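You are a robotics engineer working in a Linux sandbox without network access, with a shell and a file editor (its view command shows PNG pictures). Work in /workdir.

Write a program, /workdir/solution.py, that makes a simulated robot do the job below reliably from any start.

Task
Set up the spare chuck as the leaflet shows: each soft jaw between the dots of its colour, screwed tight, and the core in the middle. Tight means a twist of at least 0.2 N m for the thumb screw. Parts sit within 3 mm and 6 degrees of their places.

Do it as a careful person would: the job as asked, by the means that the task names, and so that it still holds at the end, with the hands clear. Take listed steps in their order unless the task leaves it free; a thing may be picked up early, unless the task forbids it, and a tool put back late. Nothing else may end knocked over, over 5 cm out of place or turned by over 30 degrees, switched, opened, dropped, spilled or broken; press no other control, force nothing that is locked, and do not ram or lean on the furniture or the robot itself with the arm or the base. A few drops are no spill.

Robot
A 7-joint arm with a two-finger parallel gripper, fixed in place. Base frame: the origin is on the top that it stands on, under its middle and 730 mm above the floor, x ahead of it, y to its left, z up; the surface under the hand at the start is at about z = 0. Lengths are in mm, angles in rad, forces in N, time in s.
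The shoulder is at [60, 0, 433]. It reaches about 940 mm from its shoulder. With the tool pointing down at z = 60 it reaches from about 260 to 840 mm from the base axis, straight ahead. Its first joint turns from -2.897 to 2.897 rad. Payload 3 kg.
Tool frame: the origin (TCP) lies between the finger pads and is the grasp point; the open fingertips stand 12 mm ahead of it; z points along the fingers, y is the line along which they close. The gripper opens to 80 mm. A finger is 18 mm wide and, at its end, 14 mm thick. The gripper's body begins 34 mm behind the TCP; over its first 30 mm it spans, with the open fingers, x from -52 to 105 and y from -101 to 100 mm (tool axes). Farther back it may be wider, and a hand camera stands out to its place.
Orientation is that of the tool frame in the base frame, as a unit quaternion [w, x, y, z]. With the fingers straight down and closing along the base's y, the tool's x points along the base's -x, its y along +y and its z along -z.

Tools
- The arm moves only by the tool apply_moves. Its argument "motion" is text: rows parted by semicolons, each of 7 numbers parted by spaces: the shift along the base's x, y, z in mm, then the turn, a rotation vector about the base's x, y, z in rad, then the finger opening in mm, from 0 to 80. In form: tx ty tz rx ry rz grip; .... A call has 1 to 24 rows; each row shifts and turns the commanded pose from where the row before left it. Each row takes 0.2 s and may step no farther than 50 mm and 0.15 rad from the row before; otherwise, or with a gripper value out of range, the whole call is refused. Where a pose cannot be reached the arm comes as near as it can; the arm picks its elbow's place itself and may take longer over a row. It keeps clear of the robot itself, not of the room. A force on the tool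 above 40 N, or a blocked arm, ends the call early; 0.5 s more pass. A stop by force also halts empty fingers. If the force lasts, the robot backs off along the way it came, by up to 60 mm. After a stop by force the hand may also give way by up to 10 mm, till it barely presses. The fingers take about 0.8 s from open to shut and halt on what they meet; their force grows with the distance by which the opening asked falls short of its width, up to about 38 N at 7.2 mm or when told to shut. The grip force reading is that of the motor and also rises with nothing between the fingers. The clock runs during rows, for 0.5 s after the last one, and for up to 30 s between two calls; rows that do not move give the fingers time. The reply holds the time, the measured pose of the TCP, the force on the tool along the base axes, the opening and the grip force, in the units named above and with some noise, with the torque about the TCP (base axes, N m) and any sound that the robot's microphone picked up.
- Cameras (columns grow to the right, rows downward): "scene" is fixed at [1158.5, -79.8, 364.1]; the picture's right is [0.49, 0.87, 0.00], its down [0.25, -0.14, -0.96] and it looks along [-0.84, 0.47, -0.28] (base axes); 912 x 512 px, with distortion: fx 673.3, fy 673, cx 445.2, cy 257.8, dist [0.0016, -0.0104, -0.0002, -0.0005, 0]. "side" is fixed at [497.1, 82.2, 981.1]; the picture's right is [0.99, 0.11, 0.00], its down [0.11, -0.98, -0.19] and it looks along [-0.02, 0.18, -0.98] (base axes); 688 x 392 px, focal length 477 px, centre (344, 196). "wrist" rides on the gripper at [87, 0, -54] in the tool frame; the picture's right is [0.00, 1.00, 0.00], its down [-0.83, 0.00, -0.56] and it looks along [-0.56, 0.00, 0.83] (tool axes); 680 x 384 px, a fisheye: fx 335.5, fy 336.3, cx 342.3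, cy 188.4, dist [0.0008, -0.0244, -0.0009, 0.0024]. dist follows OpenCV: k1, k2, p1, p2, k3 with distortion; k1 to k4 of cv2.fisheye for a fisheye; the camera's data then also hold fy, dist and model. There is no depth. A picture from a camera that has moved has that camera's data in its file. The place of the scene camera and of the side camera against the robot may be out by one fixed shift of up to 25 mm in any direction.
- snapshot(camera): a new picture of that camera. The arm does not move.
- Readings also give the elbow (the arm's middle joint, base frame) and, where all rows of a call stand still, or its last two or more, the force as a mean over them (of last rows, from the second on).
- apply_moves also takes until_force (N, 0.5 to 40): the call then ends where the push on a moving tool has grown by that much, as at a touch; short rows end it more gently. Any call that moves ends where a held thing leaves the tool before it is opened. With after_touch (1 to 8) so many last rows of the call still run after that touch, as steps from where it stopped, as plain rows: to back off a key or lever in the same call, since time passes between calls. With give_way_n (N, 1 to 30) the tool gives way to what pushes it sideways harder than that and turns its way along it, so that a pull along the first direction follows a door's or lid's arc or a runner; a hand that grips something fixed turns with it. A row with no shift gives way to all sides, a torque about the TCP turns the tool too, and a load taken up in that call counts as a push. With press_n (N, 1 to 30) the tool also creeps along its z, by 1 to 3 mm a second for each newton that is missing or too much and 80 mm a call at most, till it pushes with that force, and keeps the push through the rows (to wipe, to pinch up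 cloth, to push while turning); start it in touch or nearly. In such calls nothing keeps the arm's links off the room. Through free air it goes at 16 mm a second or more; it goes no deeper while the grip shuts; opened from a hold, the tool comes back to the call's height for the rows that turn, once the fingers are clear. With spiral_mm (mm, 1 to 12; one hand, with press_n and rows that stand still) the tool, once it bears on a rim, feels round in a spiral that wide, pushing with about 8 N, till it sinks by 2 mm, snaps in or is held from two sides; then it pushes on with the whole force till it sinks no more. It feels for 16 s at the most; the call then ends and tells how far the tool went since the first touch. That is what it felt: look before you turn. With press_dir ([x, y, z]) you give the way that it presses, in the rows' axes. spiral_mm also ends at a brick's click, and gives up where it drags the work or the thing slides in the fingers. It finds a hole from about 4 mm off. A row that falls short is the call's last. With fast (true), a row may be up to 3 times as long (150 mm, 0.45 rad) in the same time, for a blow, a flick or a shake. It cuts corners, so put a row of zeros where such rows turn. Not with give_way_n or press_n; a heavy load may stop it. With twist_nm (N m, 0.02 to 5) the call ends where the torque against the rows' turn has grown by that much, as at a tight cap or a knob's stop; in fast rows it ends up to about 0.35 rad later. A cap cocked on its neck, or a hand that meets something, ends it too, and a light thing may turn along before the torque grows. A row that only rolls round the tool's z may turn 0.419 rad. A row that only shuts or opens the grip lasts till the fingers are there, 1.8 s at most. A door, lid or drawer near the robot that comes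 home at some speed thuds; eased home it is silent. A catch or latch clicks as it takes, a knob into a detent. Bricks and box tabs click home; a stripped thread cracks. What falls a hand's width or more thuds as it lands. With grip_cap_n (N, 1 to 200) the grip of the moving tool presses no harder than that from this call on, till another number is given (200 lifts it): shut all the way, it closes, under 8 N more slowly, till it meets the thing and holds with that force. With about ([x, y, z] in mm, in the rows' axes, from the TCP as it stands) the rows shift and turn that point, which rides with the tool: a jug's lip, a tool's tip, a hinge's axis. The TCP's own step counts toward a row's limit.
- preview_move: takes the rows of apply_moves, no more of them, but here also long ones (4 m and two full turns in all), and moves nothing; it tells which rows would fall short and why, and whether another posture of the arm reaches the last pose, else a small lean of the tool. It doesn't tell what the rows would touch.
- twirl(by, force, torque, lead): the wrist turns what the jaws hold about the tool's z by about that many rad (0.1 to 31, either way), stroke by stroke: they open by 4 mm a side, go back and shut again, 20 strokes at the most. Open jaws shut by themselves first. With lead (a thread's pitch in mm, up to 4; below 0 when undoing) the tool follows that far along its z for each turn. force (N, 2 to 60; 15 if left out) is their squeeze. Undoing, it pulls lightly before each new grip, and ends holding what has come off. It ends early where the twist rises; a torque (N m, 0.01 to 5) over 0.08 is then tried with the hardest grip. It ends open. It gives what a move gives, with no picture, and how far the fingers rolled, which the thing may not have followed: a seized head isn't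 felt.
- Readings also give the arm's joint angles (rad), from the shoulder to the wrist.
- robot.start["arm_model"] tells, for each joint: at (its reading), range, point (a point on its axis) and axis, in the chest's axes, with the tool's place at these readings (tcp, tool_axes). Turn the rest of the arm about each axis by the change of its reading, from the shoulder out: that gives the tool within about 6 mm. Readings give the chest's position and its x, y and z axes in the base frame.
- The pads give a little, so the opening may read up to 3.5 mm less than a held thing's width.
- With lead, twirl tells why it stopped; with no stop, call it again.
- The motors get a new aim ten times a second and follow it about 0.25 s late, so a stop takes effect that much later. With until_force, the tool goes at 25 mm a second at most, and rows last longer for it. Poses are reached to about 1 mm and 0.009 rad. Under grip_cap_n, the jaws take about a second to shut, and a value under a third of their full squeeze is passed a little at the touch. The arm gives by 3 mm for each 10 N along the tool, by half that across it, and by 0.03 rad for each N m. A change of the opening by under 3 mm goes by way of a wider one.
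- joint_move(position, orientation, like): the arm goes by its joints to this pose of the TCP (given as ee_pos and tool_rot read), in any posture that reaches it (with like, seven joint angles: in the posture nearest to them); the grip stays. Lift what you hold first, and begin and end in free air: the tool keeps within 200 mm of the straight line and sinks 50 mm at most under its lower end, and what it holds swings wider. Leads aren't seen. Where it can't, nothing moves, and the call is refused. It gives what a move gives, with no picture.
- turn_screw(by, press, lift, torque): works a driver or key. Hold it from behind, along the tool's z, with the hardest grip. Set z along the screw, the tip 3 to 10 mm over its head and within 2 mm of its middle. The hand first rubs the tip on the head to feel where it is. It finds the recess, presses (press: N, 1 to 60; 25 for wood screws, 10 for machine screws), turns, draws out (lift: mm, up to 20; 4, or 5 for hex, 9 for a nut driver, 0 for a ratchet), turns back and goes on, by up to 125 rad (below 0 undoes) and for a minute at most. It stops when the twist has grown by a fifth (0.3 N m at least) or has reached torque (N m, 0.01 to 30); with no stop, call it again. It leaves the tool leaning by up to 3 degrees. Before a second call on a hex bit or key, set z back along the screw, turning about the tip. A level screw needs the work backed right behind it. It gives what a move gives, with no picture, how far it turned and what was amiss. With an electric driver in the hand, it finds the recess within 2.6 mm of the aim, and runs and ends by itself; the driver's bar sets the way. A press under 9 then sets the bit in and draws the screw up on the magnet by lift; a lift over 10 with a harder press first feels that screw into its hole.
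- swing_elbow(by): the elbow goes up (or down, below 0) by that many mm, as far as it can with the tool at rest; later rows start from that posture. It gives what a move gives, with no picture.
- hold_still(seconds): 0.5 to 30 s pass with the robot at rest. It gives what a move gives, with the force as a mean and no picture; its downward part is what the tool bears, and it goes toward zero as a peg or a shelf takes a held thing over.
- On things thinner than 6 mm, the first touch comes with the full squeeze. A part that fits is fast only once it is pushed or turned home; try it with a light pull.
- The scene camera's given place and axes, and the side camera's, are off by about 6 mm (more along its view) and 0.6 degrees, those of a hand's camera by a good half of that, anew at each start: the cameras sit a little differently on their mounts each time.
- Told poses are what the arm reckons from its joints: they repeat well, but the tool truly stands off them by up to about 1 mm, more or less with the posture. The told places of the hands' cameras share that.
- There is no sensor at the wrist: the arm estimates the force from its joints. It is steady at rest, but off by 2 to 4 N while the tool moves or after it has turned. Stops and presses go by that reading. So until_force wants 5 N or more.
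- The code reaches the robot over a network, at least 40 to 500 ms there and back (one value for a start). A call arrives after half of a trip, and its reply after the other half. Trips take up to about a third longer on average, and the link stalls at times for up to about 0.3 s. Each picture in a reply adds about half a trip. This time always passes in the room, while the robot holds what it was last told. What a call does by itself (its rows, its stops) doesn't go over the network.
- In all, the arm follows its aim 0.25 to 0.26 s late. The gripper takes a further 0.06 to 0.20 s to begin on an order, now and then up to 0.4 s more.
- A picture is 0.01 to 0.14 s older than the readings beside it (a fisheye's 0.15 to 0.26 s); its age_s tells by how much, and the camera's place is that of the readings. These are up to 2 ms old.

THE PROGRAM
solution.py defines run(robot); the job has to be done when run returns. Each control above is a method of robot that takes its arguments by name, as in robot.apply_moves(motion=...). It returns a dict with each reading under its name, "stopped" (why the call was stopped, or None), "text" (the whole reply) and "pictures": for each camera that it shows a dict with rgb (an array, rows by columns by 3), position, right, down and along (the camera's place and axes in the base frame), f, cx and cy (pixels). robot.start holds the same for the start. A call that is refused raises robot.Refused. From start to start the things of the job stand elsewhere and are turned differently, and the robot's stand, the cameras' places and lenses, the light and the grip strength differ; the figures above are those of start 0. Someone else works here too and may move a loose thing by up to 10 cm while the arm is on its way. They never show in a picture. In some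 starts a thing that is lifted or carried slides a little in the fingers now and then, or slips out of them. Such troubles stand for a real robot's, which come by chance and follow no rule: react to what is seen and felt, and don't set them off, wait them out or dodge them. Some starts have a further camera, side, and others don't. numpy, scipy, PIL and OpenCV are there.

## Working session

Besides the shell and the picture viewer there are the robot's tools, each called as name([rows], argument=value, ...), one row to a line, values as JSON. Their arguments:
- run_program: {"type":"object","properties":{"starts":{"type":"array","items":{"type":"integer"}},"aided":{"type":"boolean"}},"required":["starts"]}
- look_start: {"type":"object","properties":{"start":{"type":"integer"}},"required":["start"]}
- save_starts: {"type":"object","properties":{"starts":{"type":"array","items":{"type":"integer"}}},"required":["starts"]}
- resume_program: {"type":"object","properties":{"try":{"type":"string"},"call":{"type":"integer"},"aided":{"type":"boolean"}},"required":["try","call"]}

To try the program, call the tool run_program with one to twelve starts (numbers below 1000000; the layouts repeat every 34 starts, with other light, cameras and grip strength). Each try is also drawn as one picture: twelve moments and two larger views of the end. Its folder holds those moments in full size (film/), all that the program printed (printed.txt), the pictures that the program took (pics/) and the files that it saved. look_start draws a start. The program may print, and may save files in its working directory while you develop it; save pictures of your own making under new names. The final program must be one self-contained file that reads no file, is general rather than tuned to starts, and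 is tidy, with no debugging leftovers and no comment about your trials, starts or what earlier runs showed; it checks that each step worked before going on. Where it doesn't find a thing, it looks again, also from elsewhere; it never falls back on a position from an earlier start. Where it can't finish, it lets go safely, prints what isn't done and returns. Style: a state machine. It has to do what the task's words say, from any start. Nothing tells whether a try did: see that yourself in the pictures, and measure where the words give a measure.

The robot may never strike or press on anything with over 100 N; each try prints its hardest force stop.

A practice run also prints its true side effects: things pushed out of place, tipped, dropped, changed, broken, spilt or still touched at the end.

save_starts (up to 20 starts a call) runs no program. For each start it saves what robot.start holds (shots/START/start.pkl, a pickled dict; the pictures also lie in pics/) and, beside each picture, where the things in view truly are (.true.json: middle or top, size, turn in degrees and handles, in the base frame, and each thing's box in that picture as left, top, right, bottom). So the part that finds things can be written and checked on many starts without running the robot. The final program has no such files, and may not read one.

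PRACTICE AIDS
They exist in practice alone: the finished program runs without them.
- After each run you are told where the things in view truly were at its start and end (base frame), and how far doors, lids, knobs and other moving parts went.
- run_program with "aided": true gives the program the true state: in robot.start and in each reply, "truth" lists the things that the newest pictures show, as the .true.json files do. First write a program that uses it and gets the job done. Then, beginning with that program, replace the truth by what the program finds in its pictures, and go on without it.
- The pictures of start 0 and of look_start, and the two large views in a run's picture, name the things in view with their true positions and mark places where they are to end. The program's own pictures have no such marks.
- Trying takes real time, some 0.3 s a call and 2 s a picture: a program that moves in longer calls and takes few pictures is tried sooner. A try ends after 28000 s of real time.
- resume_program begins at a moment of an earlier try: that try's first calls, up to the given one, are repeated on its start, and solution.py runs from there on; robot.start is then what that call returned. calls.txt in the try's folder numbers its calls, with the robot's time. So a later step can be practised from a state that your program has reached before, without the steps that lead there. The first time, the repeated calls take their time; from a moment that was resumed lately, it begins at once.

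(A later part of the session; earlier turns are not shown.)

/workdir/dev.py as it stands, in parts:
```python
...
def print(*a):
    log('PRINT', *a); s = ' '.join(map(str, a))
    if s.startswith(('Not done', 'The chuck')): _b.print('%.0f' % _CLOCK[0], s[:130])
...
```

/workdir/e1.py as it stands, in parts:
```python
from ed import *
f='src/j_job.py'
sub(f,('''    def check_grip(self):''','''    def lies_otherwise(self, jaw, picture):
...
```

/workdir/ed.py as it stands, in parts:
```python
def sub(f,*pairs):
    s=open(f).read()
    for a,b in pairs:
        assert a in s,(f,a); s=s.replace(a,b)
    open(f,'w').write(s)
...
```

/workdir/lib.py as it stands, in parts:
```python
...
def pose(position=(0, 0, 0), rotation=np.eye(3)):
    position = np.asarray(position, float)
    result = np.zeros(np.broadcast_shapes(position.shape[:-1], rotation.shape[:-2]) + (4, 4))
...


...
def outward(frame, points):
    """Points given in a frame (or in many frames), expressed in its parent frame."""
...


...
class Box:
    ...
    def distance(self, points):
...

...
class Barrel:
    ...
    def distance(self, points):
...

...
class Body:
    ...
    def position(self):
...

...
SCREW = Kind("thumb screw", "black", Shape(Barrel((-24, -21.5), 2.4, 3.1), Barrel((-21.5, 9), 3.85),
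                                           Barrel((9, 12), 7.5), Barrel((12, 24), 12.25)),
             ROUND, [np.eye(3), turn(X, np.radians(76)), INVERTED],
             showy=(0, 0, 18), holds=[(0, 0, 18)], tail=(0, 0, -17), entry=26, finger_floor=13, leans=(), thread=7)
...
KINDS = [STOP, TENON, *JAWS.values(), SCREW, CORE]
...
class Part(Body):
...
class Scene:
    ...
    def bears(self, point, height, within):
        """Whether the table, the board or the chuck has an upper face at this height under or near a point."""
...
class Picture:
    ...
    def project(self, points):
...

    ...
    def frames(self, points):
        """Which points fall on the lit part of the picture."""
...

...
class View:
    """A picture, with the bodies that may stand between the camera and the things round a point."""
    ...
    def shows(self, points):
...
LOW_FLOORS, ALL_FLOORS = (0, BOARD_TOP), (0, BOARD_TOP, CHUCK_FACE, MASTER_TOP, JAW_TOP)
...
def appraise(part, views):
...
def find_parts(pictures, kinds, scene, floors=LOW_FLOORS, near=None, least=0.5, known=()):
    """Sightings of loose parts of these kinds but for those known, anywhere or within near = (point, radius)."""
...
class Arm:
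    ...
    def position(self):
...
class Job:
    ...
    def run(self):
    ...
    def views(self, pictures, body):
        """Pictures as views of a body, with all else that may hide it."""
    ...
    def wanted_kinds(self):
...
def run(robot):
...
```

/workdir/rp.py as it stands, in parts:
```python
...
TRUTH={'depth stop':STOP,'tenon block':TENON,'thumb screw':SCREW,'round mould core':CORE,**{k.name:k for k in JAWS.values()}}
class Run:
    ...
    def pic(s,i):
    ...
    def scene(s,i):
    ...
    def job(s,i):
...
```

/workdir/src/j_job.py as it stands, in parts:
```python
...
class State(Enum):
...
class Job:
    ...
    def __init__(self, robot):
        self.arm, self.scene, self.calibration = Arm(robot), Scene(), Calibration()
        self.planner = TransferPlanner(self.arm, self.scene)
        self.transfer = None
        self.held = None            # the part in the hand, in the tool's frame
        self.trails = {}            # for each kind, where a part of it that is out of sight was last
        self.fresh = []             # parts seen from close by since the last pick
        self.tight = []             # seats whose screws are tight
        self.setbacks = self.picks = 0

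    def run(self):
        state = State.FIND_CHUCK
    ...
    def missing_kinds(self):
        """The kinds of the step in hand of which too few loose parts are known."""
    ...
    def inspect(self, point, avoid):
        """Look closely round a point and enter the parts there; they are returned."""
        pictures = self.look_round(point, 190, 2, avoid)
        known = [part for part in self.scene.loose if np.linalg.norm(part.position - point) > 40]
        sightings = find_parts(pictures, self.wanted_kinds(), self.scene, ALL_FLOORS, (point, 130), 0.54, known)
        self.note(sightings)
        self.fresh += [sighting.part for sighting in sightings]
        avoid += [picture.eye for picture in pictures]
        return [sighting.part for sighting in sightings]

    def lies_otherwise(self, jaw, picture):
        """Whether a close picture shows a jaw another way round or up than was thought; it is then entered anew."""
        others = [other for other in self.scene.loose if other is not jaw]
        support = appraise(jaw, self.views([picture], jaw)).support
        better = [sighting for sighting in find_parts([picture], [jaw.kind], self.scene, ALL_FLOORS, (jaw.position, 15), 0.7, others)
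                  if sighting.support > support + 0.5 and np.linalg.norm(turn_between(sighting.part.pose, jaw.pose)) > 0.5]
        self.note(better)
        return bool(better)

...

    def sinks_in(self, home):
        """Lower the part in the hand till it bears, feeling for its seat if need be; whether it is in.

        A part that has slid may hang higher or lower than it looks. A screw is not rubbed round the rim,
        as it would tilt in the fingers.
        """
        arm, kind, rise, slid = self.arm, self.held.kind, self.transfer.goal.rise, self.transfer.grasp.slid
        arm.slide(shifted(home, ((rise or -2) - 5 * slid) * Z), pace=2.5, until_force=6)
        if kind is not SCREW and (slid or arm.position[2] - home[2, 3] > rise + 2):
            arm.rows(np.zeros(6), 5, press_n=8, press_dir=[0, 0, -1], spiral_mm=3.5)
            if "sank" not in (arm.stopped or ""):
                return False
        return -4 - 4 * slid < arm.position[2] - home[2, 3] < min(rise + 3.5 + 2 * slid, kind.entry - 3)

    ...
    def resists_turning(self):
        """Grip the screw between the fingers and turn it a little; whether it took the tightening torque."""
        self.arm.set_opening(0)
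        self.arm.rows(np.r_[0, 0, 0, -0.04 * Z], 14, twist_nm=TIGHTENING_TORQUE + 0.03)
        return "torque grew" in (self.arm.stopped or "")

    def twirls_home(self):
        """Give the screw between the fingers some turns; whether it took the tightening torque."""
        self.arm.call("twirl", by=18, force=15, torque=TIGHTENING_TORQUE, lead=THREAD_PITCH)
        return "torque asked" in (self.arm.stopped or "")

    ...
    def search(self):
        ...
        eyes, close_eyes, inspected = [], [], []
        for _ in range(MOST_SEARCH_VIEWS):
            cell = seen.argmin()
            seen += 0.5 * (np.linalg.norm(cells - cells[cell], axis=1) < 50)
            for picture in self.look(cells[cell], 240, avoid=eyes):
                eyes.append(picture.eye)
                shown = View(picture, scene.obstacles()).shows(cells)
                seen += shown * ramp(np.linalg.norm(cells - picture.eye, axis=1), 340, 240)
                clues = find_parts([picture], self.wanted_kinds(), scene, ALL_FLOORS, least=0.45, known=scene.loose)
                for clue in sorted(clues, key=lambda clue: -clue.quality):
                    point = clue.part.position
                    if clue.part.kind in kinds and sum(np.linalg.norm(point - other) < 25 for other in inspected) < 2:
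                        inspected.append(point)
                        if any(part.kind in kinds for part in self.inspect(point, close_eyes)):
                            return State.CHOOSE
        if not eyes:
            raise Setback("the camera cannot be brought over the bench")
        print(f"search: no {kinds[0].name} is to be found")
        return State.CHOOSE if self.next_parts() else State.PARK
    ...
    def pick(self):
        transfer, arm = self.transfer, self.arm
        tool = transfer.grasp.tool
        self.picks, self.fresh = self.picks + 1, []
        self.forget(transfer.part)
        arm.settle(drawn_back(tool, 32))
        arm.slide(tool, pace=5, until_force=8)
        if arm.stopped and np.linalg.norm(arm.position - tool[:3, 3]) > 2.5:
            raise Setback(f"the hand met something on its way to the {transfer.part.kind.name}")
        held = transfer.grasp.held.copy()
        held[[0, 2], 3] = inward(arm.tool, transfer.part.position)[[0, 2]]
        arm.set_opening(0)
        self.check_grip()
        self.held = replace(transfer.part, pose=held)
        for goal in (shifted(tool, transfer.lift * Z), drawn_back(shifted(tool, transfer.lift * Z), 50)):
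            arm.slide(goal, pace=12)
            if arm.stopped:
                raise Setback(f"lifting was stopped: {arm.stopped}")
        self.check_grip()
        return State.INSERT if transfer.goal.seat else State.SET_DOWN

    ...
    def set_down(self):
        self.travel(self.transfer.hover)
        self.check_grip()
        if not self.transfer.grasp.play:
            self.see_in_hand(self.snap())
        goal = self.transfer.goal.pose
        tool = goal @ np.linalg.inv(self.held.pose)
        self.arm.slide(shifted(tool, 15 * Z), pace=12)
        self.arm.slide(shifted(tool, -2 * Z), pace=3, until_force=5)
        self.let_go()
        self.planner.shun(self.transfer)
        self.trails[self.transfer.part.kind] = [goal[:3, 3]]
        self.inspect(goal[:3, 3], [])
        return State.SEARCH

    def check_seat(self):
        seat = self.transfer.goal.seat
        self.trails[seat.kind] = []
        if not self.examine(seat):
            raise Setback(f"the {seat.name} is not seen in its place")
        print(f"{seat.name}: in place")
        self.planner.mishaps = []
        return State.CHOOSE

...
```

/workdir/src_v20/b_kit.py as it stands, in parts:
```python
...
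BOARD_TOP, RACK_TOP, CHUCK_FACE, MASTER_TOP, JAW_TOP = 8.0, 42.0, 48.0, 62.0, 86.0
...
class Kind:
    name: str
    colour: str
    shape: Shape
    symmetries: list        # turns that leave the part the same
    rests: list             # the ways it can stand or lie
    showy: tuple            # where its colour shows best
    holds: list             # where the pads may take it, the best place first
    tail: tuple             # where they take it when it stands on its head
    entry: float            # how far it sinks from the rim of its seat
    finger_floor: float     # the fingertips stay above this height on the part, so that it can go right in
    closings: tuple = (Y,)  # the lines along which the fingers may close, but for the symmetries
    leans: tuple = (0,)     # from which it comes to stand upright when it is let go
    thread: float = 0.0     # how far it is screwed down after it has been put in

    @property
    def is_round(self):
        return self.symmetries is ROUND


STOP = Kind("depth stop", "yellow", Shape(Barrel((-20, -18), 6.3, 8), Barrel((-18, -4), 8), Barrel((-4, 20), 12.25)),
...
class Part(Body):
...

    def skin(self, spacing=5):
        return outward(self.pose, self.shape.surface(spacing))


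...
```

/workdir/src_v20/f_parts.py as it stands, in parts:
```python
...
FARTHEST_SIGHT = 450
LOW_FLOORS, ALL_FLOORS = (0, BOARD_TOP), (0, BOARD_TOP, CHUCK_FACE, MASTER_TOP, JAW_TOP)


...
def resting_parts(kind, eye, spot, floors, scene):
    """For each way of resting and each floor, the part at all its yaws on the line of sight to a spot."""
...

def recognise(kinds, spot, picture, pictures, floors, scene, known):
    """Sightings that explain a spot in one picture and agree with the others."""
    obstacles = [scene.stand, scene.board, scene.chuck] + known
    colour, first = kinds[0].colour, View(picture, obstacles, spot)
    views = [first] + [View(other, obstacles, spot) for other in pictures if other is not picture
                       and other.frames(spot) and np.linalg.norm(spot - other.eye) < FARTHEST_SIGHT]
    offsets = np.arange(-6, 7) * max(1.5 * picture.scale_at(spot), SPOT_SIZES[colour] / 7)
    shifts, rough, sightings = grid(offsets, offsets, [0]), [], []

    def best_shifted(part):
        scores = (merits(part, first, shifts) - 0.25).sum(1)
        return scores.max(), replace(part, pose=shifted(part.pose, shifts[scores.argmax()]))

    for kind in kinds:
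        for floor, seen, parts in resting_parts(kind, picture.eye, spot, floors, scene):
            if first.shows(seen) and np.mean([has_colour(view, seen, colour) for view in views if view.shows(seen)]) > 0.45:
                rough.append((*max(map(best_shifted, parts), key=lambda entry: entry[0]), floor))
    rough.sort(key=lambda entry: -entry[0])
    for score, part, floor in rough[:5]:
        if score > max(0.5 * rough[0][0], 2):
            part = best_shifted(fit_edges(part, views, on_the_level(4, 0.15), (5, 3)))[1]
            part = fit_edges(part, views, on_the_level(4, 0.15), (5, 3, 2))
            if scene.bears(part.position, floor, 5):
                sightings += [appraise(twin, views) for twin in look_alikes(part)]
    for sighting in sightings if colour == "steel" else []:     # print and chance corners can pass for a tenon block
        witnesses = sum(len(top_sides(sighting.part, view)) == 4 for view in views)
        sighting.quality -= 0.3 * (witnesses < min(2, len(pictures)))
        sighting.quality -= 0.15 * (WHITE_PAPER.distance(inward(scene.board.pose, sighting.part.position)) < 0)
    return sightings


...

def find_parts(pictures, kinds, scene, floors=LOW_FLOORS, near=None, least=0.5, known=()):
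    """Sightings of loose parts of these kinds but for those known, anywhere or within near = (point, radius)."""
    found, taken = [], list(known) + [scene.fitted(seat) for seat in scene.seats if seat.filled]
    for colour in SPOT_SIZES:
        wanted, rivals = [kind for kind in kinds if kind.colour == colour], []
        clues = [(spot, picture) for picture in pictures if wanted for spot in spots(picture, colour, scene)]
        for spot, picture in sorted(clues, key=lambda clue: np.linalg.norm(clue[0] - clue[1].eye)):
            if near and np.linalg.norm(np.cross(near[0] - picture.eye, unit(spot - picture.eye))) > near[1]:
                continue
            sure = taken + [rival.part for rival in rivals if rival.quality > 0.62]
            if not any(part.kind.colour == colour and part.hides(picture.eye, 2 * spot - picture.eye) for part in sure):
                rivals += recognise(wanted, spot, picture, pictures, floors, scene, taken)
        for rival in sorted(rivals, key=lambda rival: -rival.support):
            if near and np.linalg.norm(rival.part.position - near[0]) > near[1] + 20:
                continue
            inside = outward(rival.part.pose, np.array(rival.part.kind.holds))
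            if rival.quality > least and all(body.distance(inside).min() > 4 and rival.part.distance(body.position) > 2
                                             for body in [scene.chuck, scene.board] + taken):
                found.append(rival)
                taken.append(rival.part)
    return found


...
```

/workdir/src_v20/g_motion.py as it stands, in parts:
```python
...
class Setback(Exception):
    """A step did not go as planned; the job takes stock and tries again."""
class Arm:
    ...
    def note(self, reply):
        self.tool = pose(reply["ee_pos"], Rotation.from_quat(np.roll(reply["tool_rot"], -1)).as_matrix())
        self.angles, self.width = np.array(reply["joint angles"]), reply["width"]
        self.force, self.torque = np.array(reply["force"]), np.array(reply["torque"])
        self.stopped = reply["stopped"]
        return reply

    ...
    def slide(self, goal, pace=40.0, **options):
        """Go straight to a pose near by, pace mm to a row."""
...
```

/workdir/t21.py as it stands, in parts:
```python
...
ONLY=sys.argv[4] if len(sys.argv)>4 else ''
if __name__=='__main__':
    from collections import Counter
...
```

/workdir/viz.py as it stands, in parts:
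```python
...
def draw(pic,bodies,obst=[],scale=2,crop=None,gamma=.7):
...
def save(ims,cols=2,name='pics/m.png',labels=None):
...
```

```bash
cd /workdir && sed -n '/99 PRINT/,$p' runs/021_start59/log.txt | grep "STATE\|note\|PRINT\|plan" | cut -c1-170 | head -50; grep -c snap runs/021_start59/log.txt; n=$(grep -n "99 PRINT" runs/021_start59/log.txt | cut -d: -f1); sed -n "$((n-12)),$((n))p" runs/021_start59/log.txt | cut -c1-200
```

```text
99 PRINT pick: the fingers are 0 mm apart, not on the tenon block
99 STATE recover
105 STATE take_stock
115 STATE search
128   note thumb [445.  77.  71.] up0.2 q0.60; thumb [441.  91.  73.] up1.0 q0.66; tenon [499. 183.  19.] up1.0 q0.92
128 STATE choose
128   plan tenon block [499.4  182.64  18.7 ] up 1.00 pitch 0 place 0 tenon block at red rise 0 open 22 $1.7 cpu 2.2
128 STATE approach
138 STATE pick
146 STATE insert
162 STATE check_seat
168 PRINT tenon block at red: in place
168 STATE choose
168   plan tenon block [747.85 237.9   18.7 ] up 1.00 pitch 0 place 0 tenon block at blue rise 0 open 22 $1.4 cpu 1.4
168 STATE approach
175 STATE pick
184 STATE insert
206 STATE check_seat
208 PRINT tenon block at blue: in place
208 STATE choose
208   plan tenon block [648.04   0.24  18.7 ] up 1.00 pitch 0 place 0 None rise 0.0 open 22 $1.3 cpu 6.2
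208 STATE approach
220 STATE pick
227 STATE set_down
247   note tenon [522. 226.  19.] up1.0 q0.92
247 STATE search
247 STATE choose
247   plan tenon block [522.38 225.89  18.7 ] up 1.00 pitch 0 place 0 None rise 0.0 open 22 $0.9 cpu 7.1
247 STATE approach
259 STATE pick
266 STATE set_down
284   note tenon [523. 226.  19.] up1.0 q0.91
284 STATE search
284 STATE choose
284   plan tenon block [522.68 225.53  18.7 ] up 1.00 pitch 0 place 0 None rise 0.0 open 22 $1.3 cpu 7.9
284 STATE approach
301 STATE pick
308 STATE set_down
332   note tenon [523. 226.  19.] up1.0 q0.93
332 STATE search
332 STATE choose
332   plan tenon block [522.52 225.99  18.7 ] up 1.00 pitch 0 place 0 None rise 0.0 open 22 $1.0 cpu 7.5
332 STATE approach
345 STATE pick
354 STATE set_down
372   note tenon [523. 226.  19.] up1.0 q0.92
372 STATE search
372 STATE choose
372   plan tenon block [522.95 225.92  18.7 ] up 1.00 pitch 0 place 0 None rise 0.0 open 22 $1.3 cpu 8.0
372 STATE approach
174
89 PRINT depth stop: in place
89 STATE choose
89   plan tenon block [552.2 167.8  18.7] up 1.00 pitch 0 place 0 tenon block at yellow rise 0 open 22 $0.7 cpu 0.2
89 STATE approach
90     apply_moves  [440.6  29.6 150.4] F [ 2.3 -0.4  1.4] Tz -0.28 w 22.3   
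92     joint_move  [552.3 168.4 102.3] F [ 4.9 -0.9  1. ] Tz -0.39 w 22.3 [ 0.31  0.58  0.01  2.27 -0.04  0.3  -1.07]  
93     snap 17
93 STATE pick
95     apply_moves  [551.6 166.7  64.6] F [ 4.  -0.9  1. ] Tz -0.32 w 22.3   
96     apply_moves  [551.4 167.1  64.6] F [ 4.1 -1.6  1.4] Tz -0.34 w 22.3   
98     apply_moves {'until_force': 8} [552.1 167.5  31.9] F [-0.5 -1.6  0.8] Tz -0.17 w 22.3   
99     apply_moves  [551.9 167.4  31.8] F [-1.  -1.   0.3] Tz -0.16 w 0.0   
99 PRINT pick: the fingers are 0 mm apart, not on the tenon block
```

```bash
cd /workdir && export OMP_NUM_THREADS=1 OPENBLAS_NUM_THREADS=1 && cat viz.py | head -30; sed -n '/115 STATE search/,/128 STATE choose/p' runs/021_start59/log.txt | grep snap; cat > t33.py <<'EOF'
from rp import *
r=Run('021_start59')
idx=[i for i,m in enumerate(r.meta) if m['tag']=='search'][:3]; print(idx)
j=r.job(idx[-1]); pics=[r.pic(i) for i in idx[-2:]]
S=find_parts(pics,j.wanted_kinds(),j.scene,ALL_FLOORS,((499,183,19),130),0.54,j.scene.loose)
print([(s.part.kind.name,s.part.position.round(),round(s.quality,2),round(s.support)) for s in S])
save([draw(p,[s.part for s in S]) for p in pics])
EOF
timeout 200 python t33.py
```

```text
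from lib import *
import pickle
np.set_printoptions(precision=2,suppress=True,linewidth=200)
def draw(pic,bodies,obst=[],scale=2,crop=None,gamma=.7):
    im=(255*np.clip(pic.rgb/max(np.percentile(pic.rgb,99),60),0,1)**gamma).astype(np.uint8)
    im=cv2.resize(im,None,fx=scale,fy=scale,interpolation=cv2.INTER_CUBIC)
    for b in bodies:
        px=View(pic,[o for o in obst if o is not b]).outline(b).pixels
        for p in px: cv2.circle(im,tuple(int(v) for v in np.round(((p+.5)*scale-.5)*8)),8,(0,255,0),-1,cv2.LINE_AA,3)
    if crop is not None:
        c,h=crop; c=np.round((c+.5)*scale).astype(int); h=int(h*scale)
        im=cv2.copyMakeBorder(im,h,h,h,h,cv2.BORDER_CONSTANT); c=np.clip(c,0,[im.shape[1]-2*h,im.shape[0]-2*h]); im=im[c[1]:c[1]+2*h,c[0]:c[0]+2*h]
    return np.ascontiguousarray(im)
def save(ims,cols=2,name='pics/m.png',labels=None):
    ims=[i.copy() for i in ims]
    for i,l in zip(ims,labels or []): cv2.putText(i,str(l),(2,12),0,.42,(255,255,0),1,cv2.LINE_AA)
    while len(ims)%cols: ims.append(np.zeros_like(ims[0]))
    cv2.imwrite(name,np.vstack([np.hstack(ims[i:i+cols]) for i in range(0,len(ims),cols)])[...,::-1])
import glob
from PIL import Image
def dataset(run,mount):
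    meta=pickle.load(open(f'{run}/meta.pkl','rb')); files=[f for f in sorted(glob.glob(f'{run}/pics/*_wrist.png'),key=lambda f:int(f.split('/')[-1].split('_')[0]))][1:]
    assert len(files)==len(meta),(len(files),len(meta))
    class L:
        def __len__(s): return len(meta)
        def __getitem__(s,i):
            m=meta[i]; p=Picture(dict(m['cam'],rgb=np.array(Image.open(files[i]).convert('RGB'))),mount,hand_in_view(m['tool'],m['width'])); p.meta=m; return p
    return meta,L()
def yaw(f): return np.degrees(np.arctan2(f[1,0],f[0,0]))
119     snap 21
123     snap 22
128     snap 23
[21, 22, 23]
[('thumb screw', array([445.,  77.,  71.]), np.float64(0.6), 10), ('thumb screw', array([441.,  91.,  73.]), np.float64(0.66), 8), ('tenon block', array([499., 183.,  19.]), np.float64(0.92), 29)]
```

View /workdir/pics/m.png

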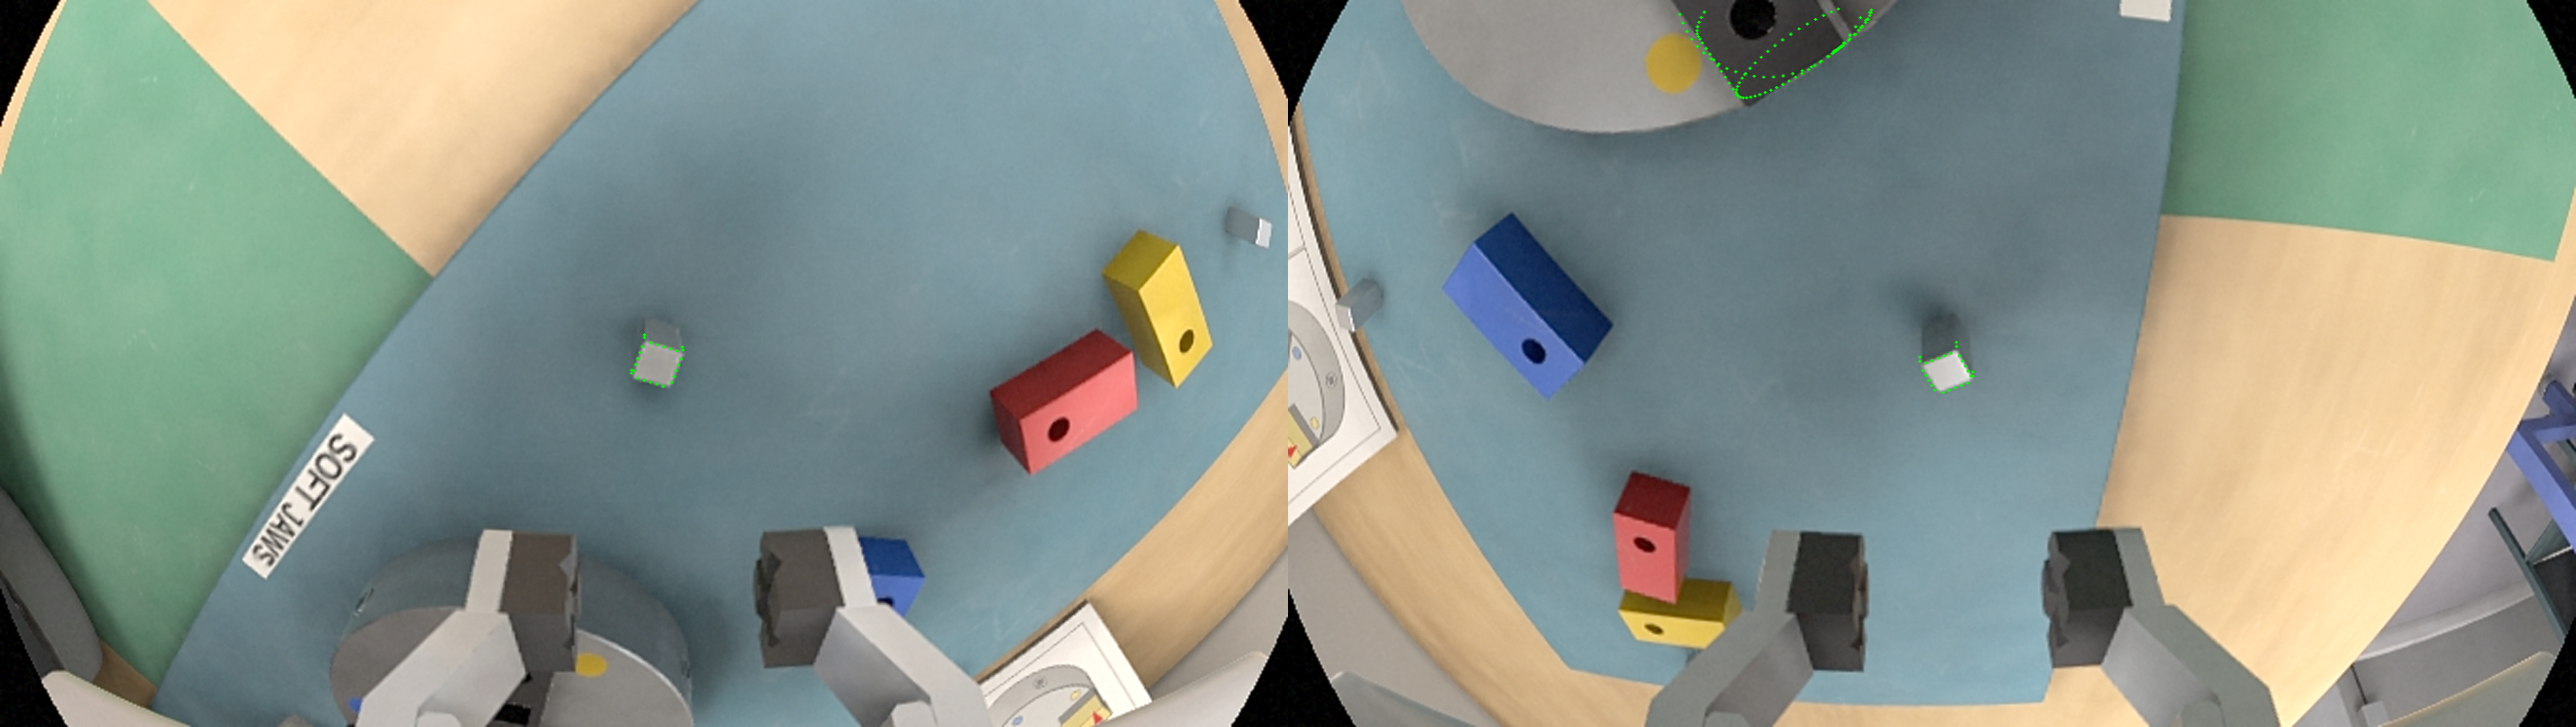

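```bash
cd /workdir && grep "STATE\|note\|PRINT\|plan" runs/021_start41/log.txt | sed -n '/STATE survey/,/STATE choose/p' | cut -c1-200 | grep thumb;  sed -n '/683 PRINT/,$p' runs/021_start41/log.txt | grep "STATE\|note\|PRINT\|plan" | cut -c1-190 | head -40; sed -n '/683 PRINT/,/857 PRINT/p' runs/021_start41/log.txt | grep snap | tr -s ' ' | cut -d' ' -f3 | tr '\n' ' '
```

```text
51   note thumb [706. 250.  33.] up1.0 q0.82; thumb [641. 250.  33.] up1.0 q0.81; thumb [771. 250.  33.] up1.0 q0.80
683 PRINT pick: lifting was stopped: stopped in row 1: the held thing left the tool; the commanded pose is now the measured one
683 STATE recover
686 STATE take_stock
697 STATE search
857 PRINT search: no thumb screw is to be found
857 STATE choose
857   plan thumb screw [770.69 250.06  33.  ] up 1.00 pitch 0 place 0 thumb screw at red rise 0 open 36 $0.3 cpu 0.2
857 STATE approach
862 STATE pick
872 STATE insert
887 STATE check_seat
892 PRINT thumb screw at red: in place
892 STATE choose
892 STATE tighten
1098 PRINT thumb screw at red: tight
1098 STATE choose
1098 STATE search
1211 PRINT search: no thumb screw is to be found
1211 STATE park
1214 PRINT Not done: thumb screw at yellow, core
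60 61 62 63 64 65 66 67 68 69 70 71 72 73 74 75 76 77 78 79 80 81 82 83 84 85 86 87 88 89 90 
```

```bash
cd /workdir && export OMP_NUM_THREADS=1 OPENBLAS_NUM_THREADS=1 && cat > t33.py <<'EOF'
from rp import *
r=Run('021_start41'); P=np.array([640,250,51.]); ims=[]; lab=[]
for i in range(57,91):
    m=r.meta[i]; p=r.pic(i); T=[(t['centre'],t['tilt']) for t in m['truth'] or [] if t['name']=='thumb screw' and abs(t['centre'][0]-640)<30]
    if p.frames(P) and np.linalg.norm(p.eye-P)<330:
        j=r.job(i); S=find_parts([p],j.wanted_kinds(),j.scene,ALL_FLOORS,least=.3,known=j.scene.loose)
        part=Part(SCREW.shape,pose((640,250,33)),SCREW)
        print(i,T,round(np.linalg.norm(p.eye-P)),[(s.part.kind.name[:5],s.part.position.round(),round(s.quality,2)) for s in S],'true q %.2f'%appraise(part,j.views([p],part)).quality, [(q.kind.name[:5],q.position.round()) for q in j.scene.loose] if i<62 else '')
        ims.append(draw(p,[],crop=(p.project(P),70))); lab.append(i)
save(ims[:12],6,labels=lab)
EOF
timeout 400 python t33.py | cut -c1-330
```

```text
59 [([640.0, 250.0, 33.0], 0)] 156 [('thumb', array([533., 330.,  57.]), np.float64(0.43)), ('thumb', array([512., -99.,   9.]), np.float64(0.39)), ('thumb', array([661., 352.,  33.]), np.float64(0.32))] true q 0.83 [('thumb', array([641., 250.,  33.])), ('thumb', array([771., 250.,  33.])), ('core', array([754., 383.,  34.]))]
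62 [([640.0, 250.0, 33.0], 0)] 263 [('thumb', array([640., 251.,  33.]), np.float64(0.81)), ('thumb', array([485., 276.,  72.]), np.float64(0.38)), ('thumb', array([457., 277.,  72.]), np.float64(0.37)), ('thumb', array([620., 565.,   9.]), np.float64(0.31)), ('thumb', array([611., 244.,  33.]), np.float64(0.32))] true q 0.82 
63 [([640.0, 250.0, 33.0], 0)] 211 [('thumb', array([641., 250.,  33.]), np.float64(0.62)), ('thumb', array([473., 273.,  57.]), np.float64(0.39)), ('thumb', array([995., 282.,   9.]), np.float64(0.34))] true q 0.64 
64 [([640.0, 250.0, 33.0], 0)] 310 [('thumb', array([641., 251.,  33.]), np.float64(0.74)), ('thumb', array([632., 372.,  33.]), np.float64(0.38)), ('thumb', array([703., 261.,  33.]), np.float64(0.36)), ('thumb', array([479., 344.,  57.]), np.float64(0.32)), ('thumb', array([507., 282.,  73.]), np.float64(0.3)), ('thumb', array
65 [([640.0, 250.0, 33.0], 0)] 264 [('thumb', array([641., 251.,  33.]), np.float64(0.8)), ('thumb', array([445., 313.,  57.]), np.float64(0.42)), ('thumb', array([645., 369.,  33.]), np.float64(0.38)), ('thumb', array([531., 293.,  57.]), np.float64(0.32))] true q 0.73 
66 [([640.0, 250.0, 33.0], 0)] 272 [('thumb', array([641., 249.,  33.]), np.float64(0.8))] true q 0.79 
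71 [([640.0, 250.0, 33.0], 0)] 290 [('thumb', array([641., 251.,  33.]), np.float64(0.78)), ('thumb', array([436., 289.,  72.]), np.float64(0.45)), ('thumb', array([488., 278.,  73.]), np.float64(0.47)), ('thumb', array([626., 553.,   9.]), np.float64(0.35)), ('thumb', array([608., 256.,  33.]), np.float64(0.35)), ('thumb', arra
80 [([640.0, 250.0, 33.0], 0)] 314 [('thumb', array([640., 250.,  33.]), np.float64(0.78)), ('thumb', array([432., 243.,  57.]), np.float64(0.39)), ('thumb', array([852., 164.,   9.]), np.float64(0.32))] true q 0.78 
84 [([640.0, 250.0, 33.0], 0)] 322 [('thumb', array([644., 246.,  33.]), np.float64(0.8)), ('thumb', array([694., 280.,  33.]), np.float64(0.41)), ('thumb', array([990., 324.,   9.]), np.float64(0.38)), ('thumb', array([1007.,  389.,    9.]), np.float64(0.36)), ('thumb', array([999., 289.,   9.]), np.float64(0.35)), ('thumb', ar
89 [([640.0, 250.0, 33.0], 0)] 189 [('thumb', array([640., 250.,  33.]), np.float64(0.82)), ('thumb', array([1003.,  277.,    9.]), np.float64(0.4)), ('thumb', array([981., 320.,   9.]), np.float64(0.36)), ('thumb', array([456., 230.,  57.]), np.float64(0.34)), ('thumb', array([967., 387.,   9.]), np.float64(0.35))] true q 0.81 
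90 [([640.0, 250.0, 33.0], 0)] 306 [('thumb', array([640., 252.,  33.]), np.float64(0.78)), ('thumb', array([492., 289.,  73.]), np.float64(0.44)), ('thumb', array([295., 501.,   9.]), np.float64(0.38)), ('thumb', array([610., 373.,  33.]), np.float64(0.31)), ('thumb', array([611., 266.,  33.]), np.float64(0.3)), ('thumb', array
```

View /workdir/pics/m.png

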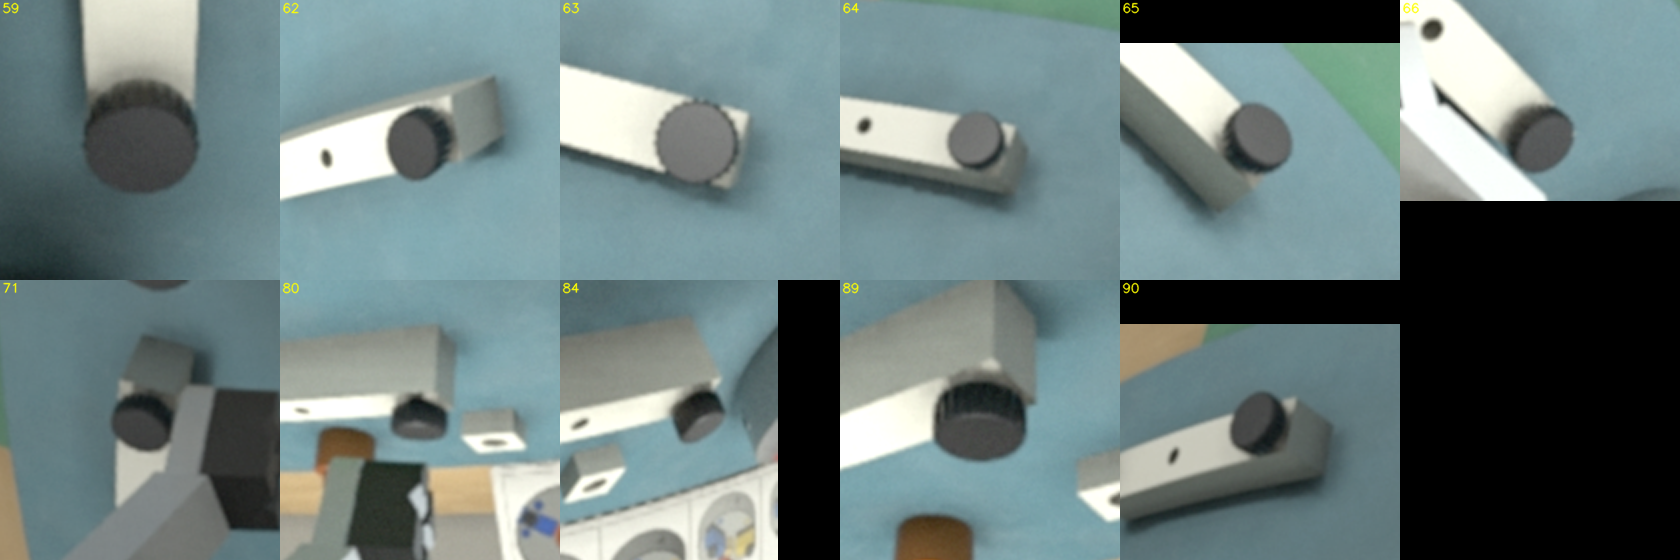

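```bash
cd /workdir && n=$(grep -n "569 PRINT" runs/021_start67/log.txt | cut -d: -f1); sed -n "$((n-16)),$((n+30))p" runs/021_start67/log.txt | cut -c1-210; grep "plan thumb" runs/021_start67/log.txt | cut -c1-200
```

```text
553   seated thumb screw at blue (np.float64(6.75),) None
553   seated thumb screw at blue (np.float64(9.0),) None
553 PRINT thumb screw at blue: tight
553 STATE choose
553   plan thumb screw [870.42 151.26  33.  ] up 1.00 pitch 20 place 20 thumb screw at red rise 6.5 open 36 $2.0 cpu 2.3
553 STATE approach
558     apply_moves  [623.1 160.5 168. ] F [-0.4  0.5  0.7] Tz -0.32 w 35.2   
560     joint_move  [846.6 149.1 119.7] F [-1.7  0.4 -2.1] Tz -0.21 w 35.2 [ 0.2   1.11 -0.02  1.26 -0.04  0.43 -3.02]  
561     snap 42
561 STATE pick
563     apply_moves  [859.  149.6  84. ] F [-1.   0.3 -1.1] Tz -0.28 w 35.2   
564     apply_moves  [859.8 149.8  83.2] F [-1.3 -0.3 -1.5] Tz -0.17 w 35.2   
564     apply_moves  [859.8 148.6  84.1] F [-1.3 -0.1 -2.2] Tz -0.3 w 35.2   
566     apply_moves {'until_force': 8} [870.5 151.6  54.6] F [-0.4 -0.1 -0.7] Tz -0.11 w 35.2   
568     apply_moves  [870.5 150.9  54.5] F [-1.5 -1.5  0.2] Tz -0.38 w 25.6   
569     apply_moves  [869.  150.9  57.3] F [-3.5 -1.4  1.8] Tz -0.2 w 25.2   stopped in row 3: the force on the tool passed its limit at 40 N (the readings are from after the stop); the c
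569 PRINT pick: lifting was stopped: stopped in row 3: the force on the tool passed its limit at 40 N (the readings are from after the stop); the commanded pose is now the measured one
569 STATE recover
570     apply_moves {'until_force': 15} [869.  150.9  57.3] F [ 0.6 -0.4  0.3] Tz -0.19 w 25.2   stopped in row 2: the force on the tool changed by as much as was asked; the commanded pose now lies on the ro
570 STATE set_down
572     joint_move  [868.8 151.1 279.9] F [-0.4 -0.2  0. ] Tz 0.01 w 24.4 [ 0.2   0.89 -0.02  1.22 -0.04  0.69 -3.02]  
576     joint_move  [395.2 260.6 280.1] F [ 1.2 -0.5  0.6] Tz 0.14 w 24.4 [ 0.68 -0.1   0.05  2.64 -0.6   0.63 -1.24]  
577     joint_move  [395.7 260.2 113.8] F [-0.8  0.   0.5] Tz -0.04 w 24.4 [ 0.68  0.42 -0.04  2.5  -1.19  0.35 -0.67]  
579     snap 43
579     TRUE in hand thumb screw [-8.54  0.52 22.01] tilt 6
579 PRINT the thumb screw has slid in the fingers
581     joint_move  [394.6 260.8 119.9] F [ 0.7 -2.8 -0.9] Tz -0.07 w 24.4 [ 0.81  0.46 -0.02  2.38 -0.82  0.74 -0.41]  
581   in hand [-7.48 -0.   20.26] -> [-14.12   0.03  23.48] turn [ -0.38 -13.14  -0.09]
582     apply_moves  [394.8 261.6  74.2] F [ 0.6 -2.4 -0.9] Tz -0.02 w 24.4   
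584     apply_moves {'until_force': 5} [395.4 261.6  59.1] F [-0.6  1.7  0.3] Tz 0.04 w 24.4   
585     apply_moves  [395.5 261.2  58.1] F [-0.5  1.6  1.2] Tz 0.13 w 33.2   
587     apply_moves  [390.6 270.9  75.1] F [0.3 0.4 0. ] Tz -0.15 w 33.2   
588     apply_moves  [382.2 294.6 112.9] F [-1.   1.1 -0.1] Tz 0.0 w 33.2   
589     joint_move  [395.4 260.4 137.9] F [0.1 1.8 1.6] Tz -0.19 w 33.2 [ 0.67  0.34 -0.01  2.54 -0.49  0.38 -0.71]  
590     snap 44
594     joint_move  [395.4 260.2 138.2] F [ 2.8 -7.  -1.8] Tz -0.5 w 33.2 [0.65 0.34 0.03 2.56 0.62 0.32 0.87]  
595     snap 45
595   note thumb [375. 313.  32.] up-1.0 q0.70
595 STATE search
595 STATE choose
595   plan thumb screw [374.65 312.75  32.  ] up -1.00 pitch 50 place 26 None rise 0.0 open 18 $3.6 cpu 15.0
595 STATE approach
612     apply_moves  [395.5 260.1 138.2] F [ 2.6 -6.9 -1.8] Tz -0.33 w 18.4   
614     joint_move  [415.1 277.1  94. ] F [ 2.9 -5.1 -1.7] Tz -0.55 w 18.4 [0.36 0.66 0.06 2.18 0.92 1.   0.34]  
616     snap 46
616 STATE pick
617     apply_moves  [392.2 296.8  69.8] F [ 5.3 -3.9 -1.4] Tz -0.45 w 18.4   
308   plan thumb screw [805.4  151.13  33.  ] up 1.00 pitch 0 place 0 thumb screw at blue rise 0 open 36 $0.3 cpu 0.4
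553   plan thumb screw [870.42 151.26  33.  ] up 1.00 pitch 20 place 20 thumb screw at red rise 6.5 open 36 $2.0 cpu 2.3
595   plan thumb screw [374.65 312.75  32.  ] up -1.00 pitch 50 place 26 None rise 0.0 open 18 $3.6 cpu 15.0
659   plan thumb screw [396.59 250.79  16.94] up 0.24 pitch 40 place 36 thumb screw at yellow rise 6.5 open 36 $3.1 cpu 4.9
920   plan thumb screw [657.57 149.82  32.  ] up -1.00 pitch 40 place 26 None rise 0.0 open 18 $4.3 cpu 12.9
978   plan thumb screw [724.96  93.38  16.94] up 0.24 pitch 10 place 10 None rise 0.0 open 56 $3.0 cpu 2.2
1016   plan thumb screw [394.74 267.94  16.94] up 0.24 pitch -10 place 66 thumb screw at red rise 6.5 open 36 $4.4 cpu 1.4
1059   plan thumb screw [391.37 265.25  16.94] up 0.24 pitch -10 place 66 thumb screw at red rise 6.5 open 36 $5.2 cpu 1.4
```

```bash
cd /workdir && python - <<'EOF'
from ed import *
sub('src/f_parts.py',
 ("LOW_FLOORS, ALL_FLOORS = (0, BOARD_TOP), (0, BOARD_TOP, CHUCK_FACE, MASTER_TOP, JAW_TOP)\n",
  "BENCH_FLOORS, CHUCK_FLOORS = (0, BOARD_TOP), (CHUCK_FACE, MASTER_TOP, JAW_TOP)\n"),
 ("def recognise(kinds, spot, picture, pictures, floors, scene, known):",
  '''def is_credible(part, floor, scene, views):
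    """Whether a part rests on its floor, clear of the chuck, and nearly all of it is in some picture."""
    skin = part.skin(8)
    return (scene.bears(part.position, floor, 5) and scene.chuck.distance(skin).min() > -4
            and any(View(view.picture).shows(skin).mean() > 0.75 for view in views))


def recognise(kinds, spot, picture, pictures, lost, scene, known):'''),
 ('''    for kind in kinds:
        for floor, seen, parts in resting_parts(kind, picture.eye, spot, floors, scene):''',
  '''    for kind in kinds:
        floors = BENCH_FLOORS + CHUCK_FLOORS * (kind in lost)
        for floor, seen, parts in resting_parts(kind, picture.eye, spot, floors, scene):'''),
 ("            if scene.bears(part.position, floor, 5):\n","            if is_credible(part, floor, scene, views):\n"),
 ('''def find_parts(pictures, kinds, scene, floors=LOW_FLOORS, near=None, least=0.5, known=()):
    """Sightings of loose parts of these kinds but for those known, anywhere or within near = (point, radius)."""''',
  '''def find_parts(pictures, kinds, scene, lost=(), near=None, least=0.5, known=()):
    """Sightings of loose parts of these kinds but for those known, anywhere or within near = (point, radius).

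    Parts of the kinds that are lost may lie on the chuck as well as on the bench.
    """'''),
 ("recognise(wanted, spot, picture, pictures, floors, scene, taken)","recognise(wanted, spot, picture, pictures, lost, scene, taken)"),
)
sub('src/b_kit.py',('''    def skin(self''','''    @property
    def showy_point(self):
        return outward(self.pose, np.array([self.kind.showy]))[0]

    def skin(self'''))
sub('src/j_job.py',
 ("self.scene, ALL_FLOORS, (point, 130), 0.54, known)","self.scene, self.missing_kinds(), (point, 130), 0.54, known)"),
 ("self.scene, ALL_FLOORS, (jaw.position, 15)","self.scene, [jaw.kind], (jaw.position, 15)"),
 ("scene, ALL_FLOORS, least=0.45","scene, kinds, least=0.45"),
 ("point = clue.part.position","point = clue.part.showy_point"),
 ('''            arm.slide(goal, pace=12)
            if arm.stopped:
                raise Setback(f"lifting was stopped: {arm.stopped}")
''','''            self.pull_to(goal)
'''),
 ('''    def sinks_in(self''','''    def pull_to(self, goal):
        """Draw the part in the hand straight to a pose; if it catches, ease off and try again."""
        for _ in range(3):
            self.arm.slide(goal, pace=6, until_force=20)
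            if "force" not in self.arm.stopped:
                break
        if self.arm.stopped:
            raise Setback(f"lifting was stopped: {self.arm.stopped}")

    def sinks_in(self'''),
 ('"sank" not in (arm.stopped or "")','"sank" not in arm.stopped'),
 ('"torque grew" in (self.arm.stopped or "")','"torque grew" in self.arm.stopped'),
 ('"torque asked" in (self.arm.stopped or "")','"torque asked" in self.arm.stopped'),
 ("        self.setbacks = self.picks = 0\n","        self.setbacks = self.picks = 0\n        self.detours = 0            # parts set down since one was last seated\n"),
 ('''        self.inspect(goal[:3, 3], [])
        return State.SEARCH
''','''        self.inspect(goal[:3, 3], [])
        self.detours += 1
        return State.SEARCH if self.detours % 4 else State.SURVEY
'''),
 ("        self.planner.mishaps = []\n","        self.planner.mishaps, self.detours = [], 0\n"),
)
sub('src/g_motion.py',('self.stopped = reply["stopped"]','self.stopped = reply["stopped"] or ""'))
EOF
sed -i 's/ALL_FLOORS/KINDS/g' t*.py; grep -n "ALL_FLOORS\|LOW_FLOORS" src/*.py; ./build.sh dev.py; ls t*.py; head -50 t29.py | cut -c1-200 | head -5
```

```text
t1.py
t10.py
t11.py
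t12.py
t13.py
t14.py
t15.py
t16.py
t17.py
t18.py
t19.py
t2.py
t20.py
t21.py
t22.py
t23.py
t24.py
t25.py
t26.py
t27.py
t28.py
t29.py
t3.py
t30.py
t31.py
t32.py
t33.py
t4.py
t5.py
t6.py
t7.py
t8.py
t9.py
tab.py
tools_truth.py
from rp import *
from multiprocessing import Pool
def one(run):
    r=Run(run); out=[]
    for i,m in enumerate(r.meta):
```

```bash
cd /workdir && export OMP_NUM_THREADS=1 OPENBLAS_NUM_THREADS=1 && cat > t34.py <<'EOF'
"""survey regression"""
from rp import *
from multiprocessing import Pool
import sys
def one(run):
    r=Run(run); idx=[i for i,m in enumerate(r.meta[:20]) if m['tag']=='survey']
    if not idx or not r.meta[idx[0]].get('truth'): return run+' -'
    sc=r.scene(idx[-1]); sc.loose=[]
    S=find_parts([r.pic(i) for i in idx],KINDS,sc,least=.52)
    T=[]
    for i in idx:
        for t in r.meta[i]['truth']:
            if t['name'] in TRUTH and not any(np.linalg.norm(np.subtract(t['centre'],o['centre']))<3 for o in T): T.append(t)
    miss=[(t['name'][:5],t['centre'],t['tilt']) for t in T if not any(s.part.kind is TRUTH[t['name']] and np.linalg.norm(s.part.position-t['centre'])<6 for s in S)]
    ph=[(s.part.kind.name[:5],s.part.position.round().tolist(),round(float(s.quality),2)) for s in S if not any(s.part.kind is TRUTH[t['name']] and np.linalg.norm(s.part.position-t['centre'])<6 for t in T)]
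    return f'{run[5:]} n{len(T)} miss {miss} phantom {ph}' if miss or ph or len(T)!=11 else ''
if __name__=='__main__':
    R=sorted(f for p in sys.argv[1:] for f in glob.glob(f'runs/{p}_*'))
    print(len(R)); print('\n'.join(filter(None,Pool(2).map(one,R,1))))
EOF
timeout 560 python t34.py 019 020 021 | cut -c1-250
```

```text
36
019_start15 n11 miss [('tenon', [74.0, 222.0, 19.0], 0)] phantom []
019_start2 n11 miss [] phantom [('blue ', [-141.0, -413.0, 13.0], 0.56)]
019_start7 n11 miss [('tenon', [89.0, 247.0, 19.0], 0)] phantom [('blue ', [990.0, 412.0, 13.0], 0.52)]
020_start11 n11 miss [] phantom [('blue ', [989.0, 411.0, 13.0], 0.54)]
020_start15 n11 miss [('tenon', [74.0, 222.0, 19.0], 0)] phantom []
020_start17 n11 miss [] phantom [('blue ', [1091.0, 293.0, 13.0], 0.53)]
020_start27 n11 miss [] phantom [('blue ', [991.0, 412.0, 13.0], 0.52)]
020_start28 n11 miss [] phantom [('blue ', [413.0, -91.0, 13.0], 0.55)]
020_start8 n11 miss [] phantom [('blue ', [993.0, 412.0, 13.0], 0.54)]
021_start15 n11 miss [('tenon', [74.0, 222.0, 19.0], 0)] phantom []
021_start41 n11 miss [('tenon', [89.0, 247.0, 19.0], 0)] phantom []
021_start44 n11 miss [] phantom [('blue ', [991.0, 412.0, 13.0], 0.53)]
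021_start63 n11 miss [] phantom [('blue ', [991.0, 411.0, 13.0], 0.53)]
021_start65 n11 miss [] phantom [('blue ', [1091.0, 311.0, 13.0], 0.52)]
```

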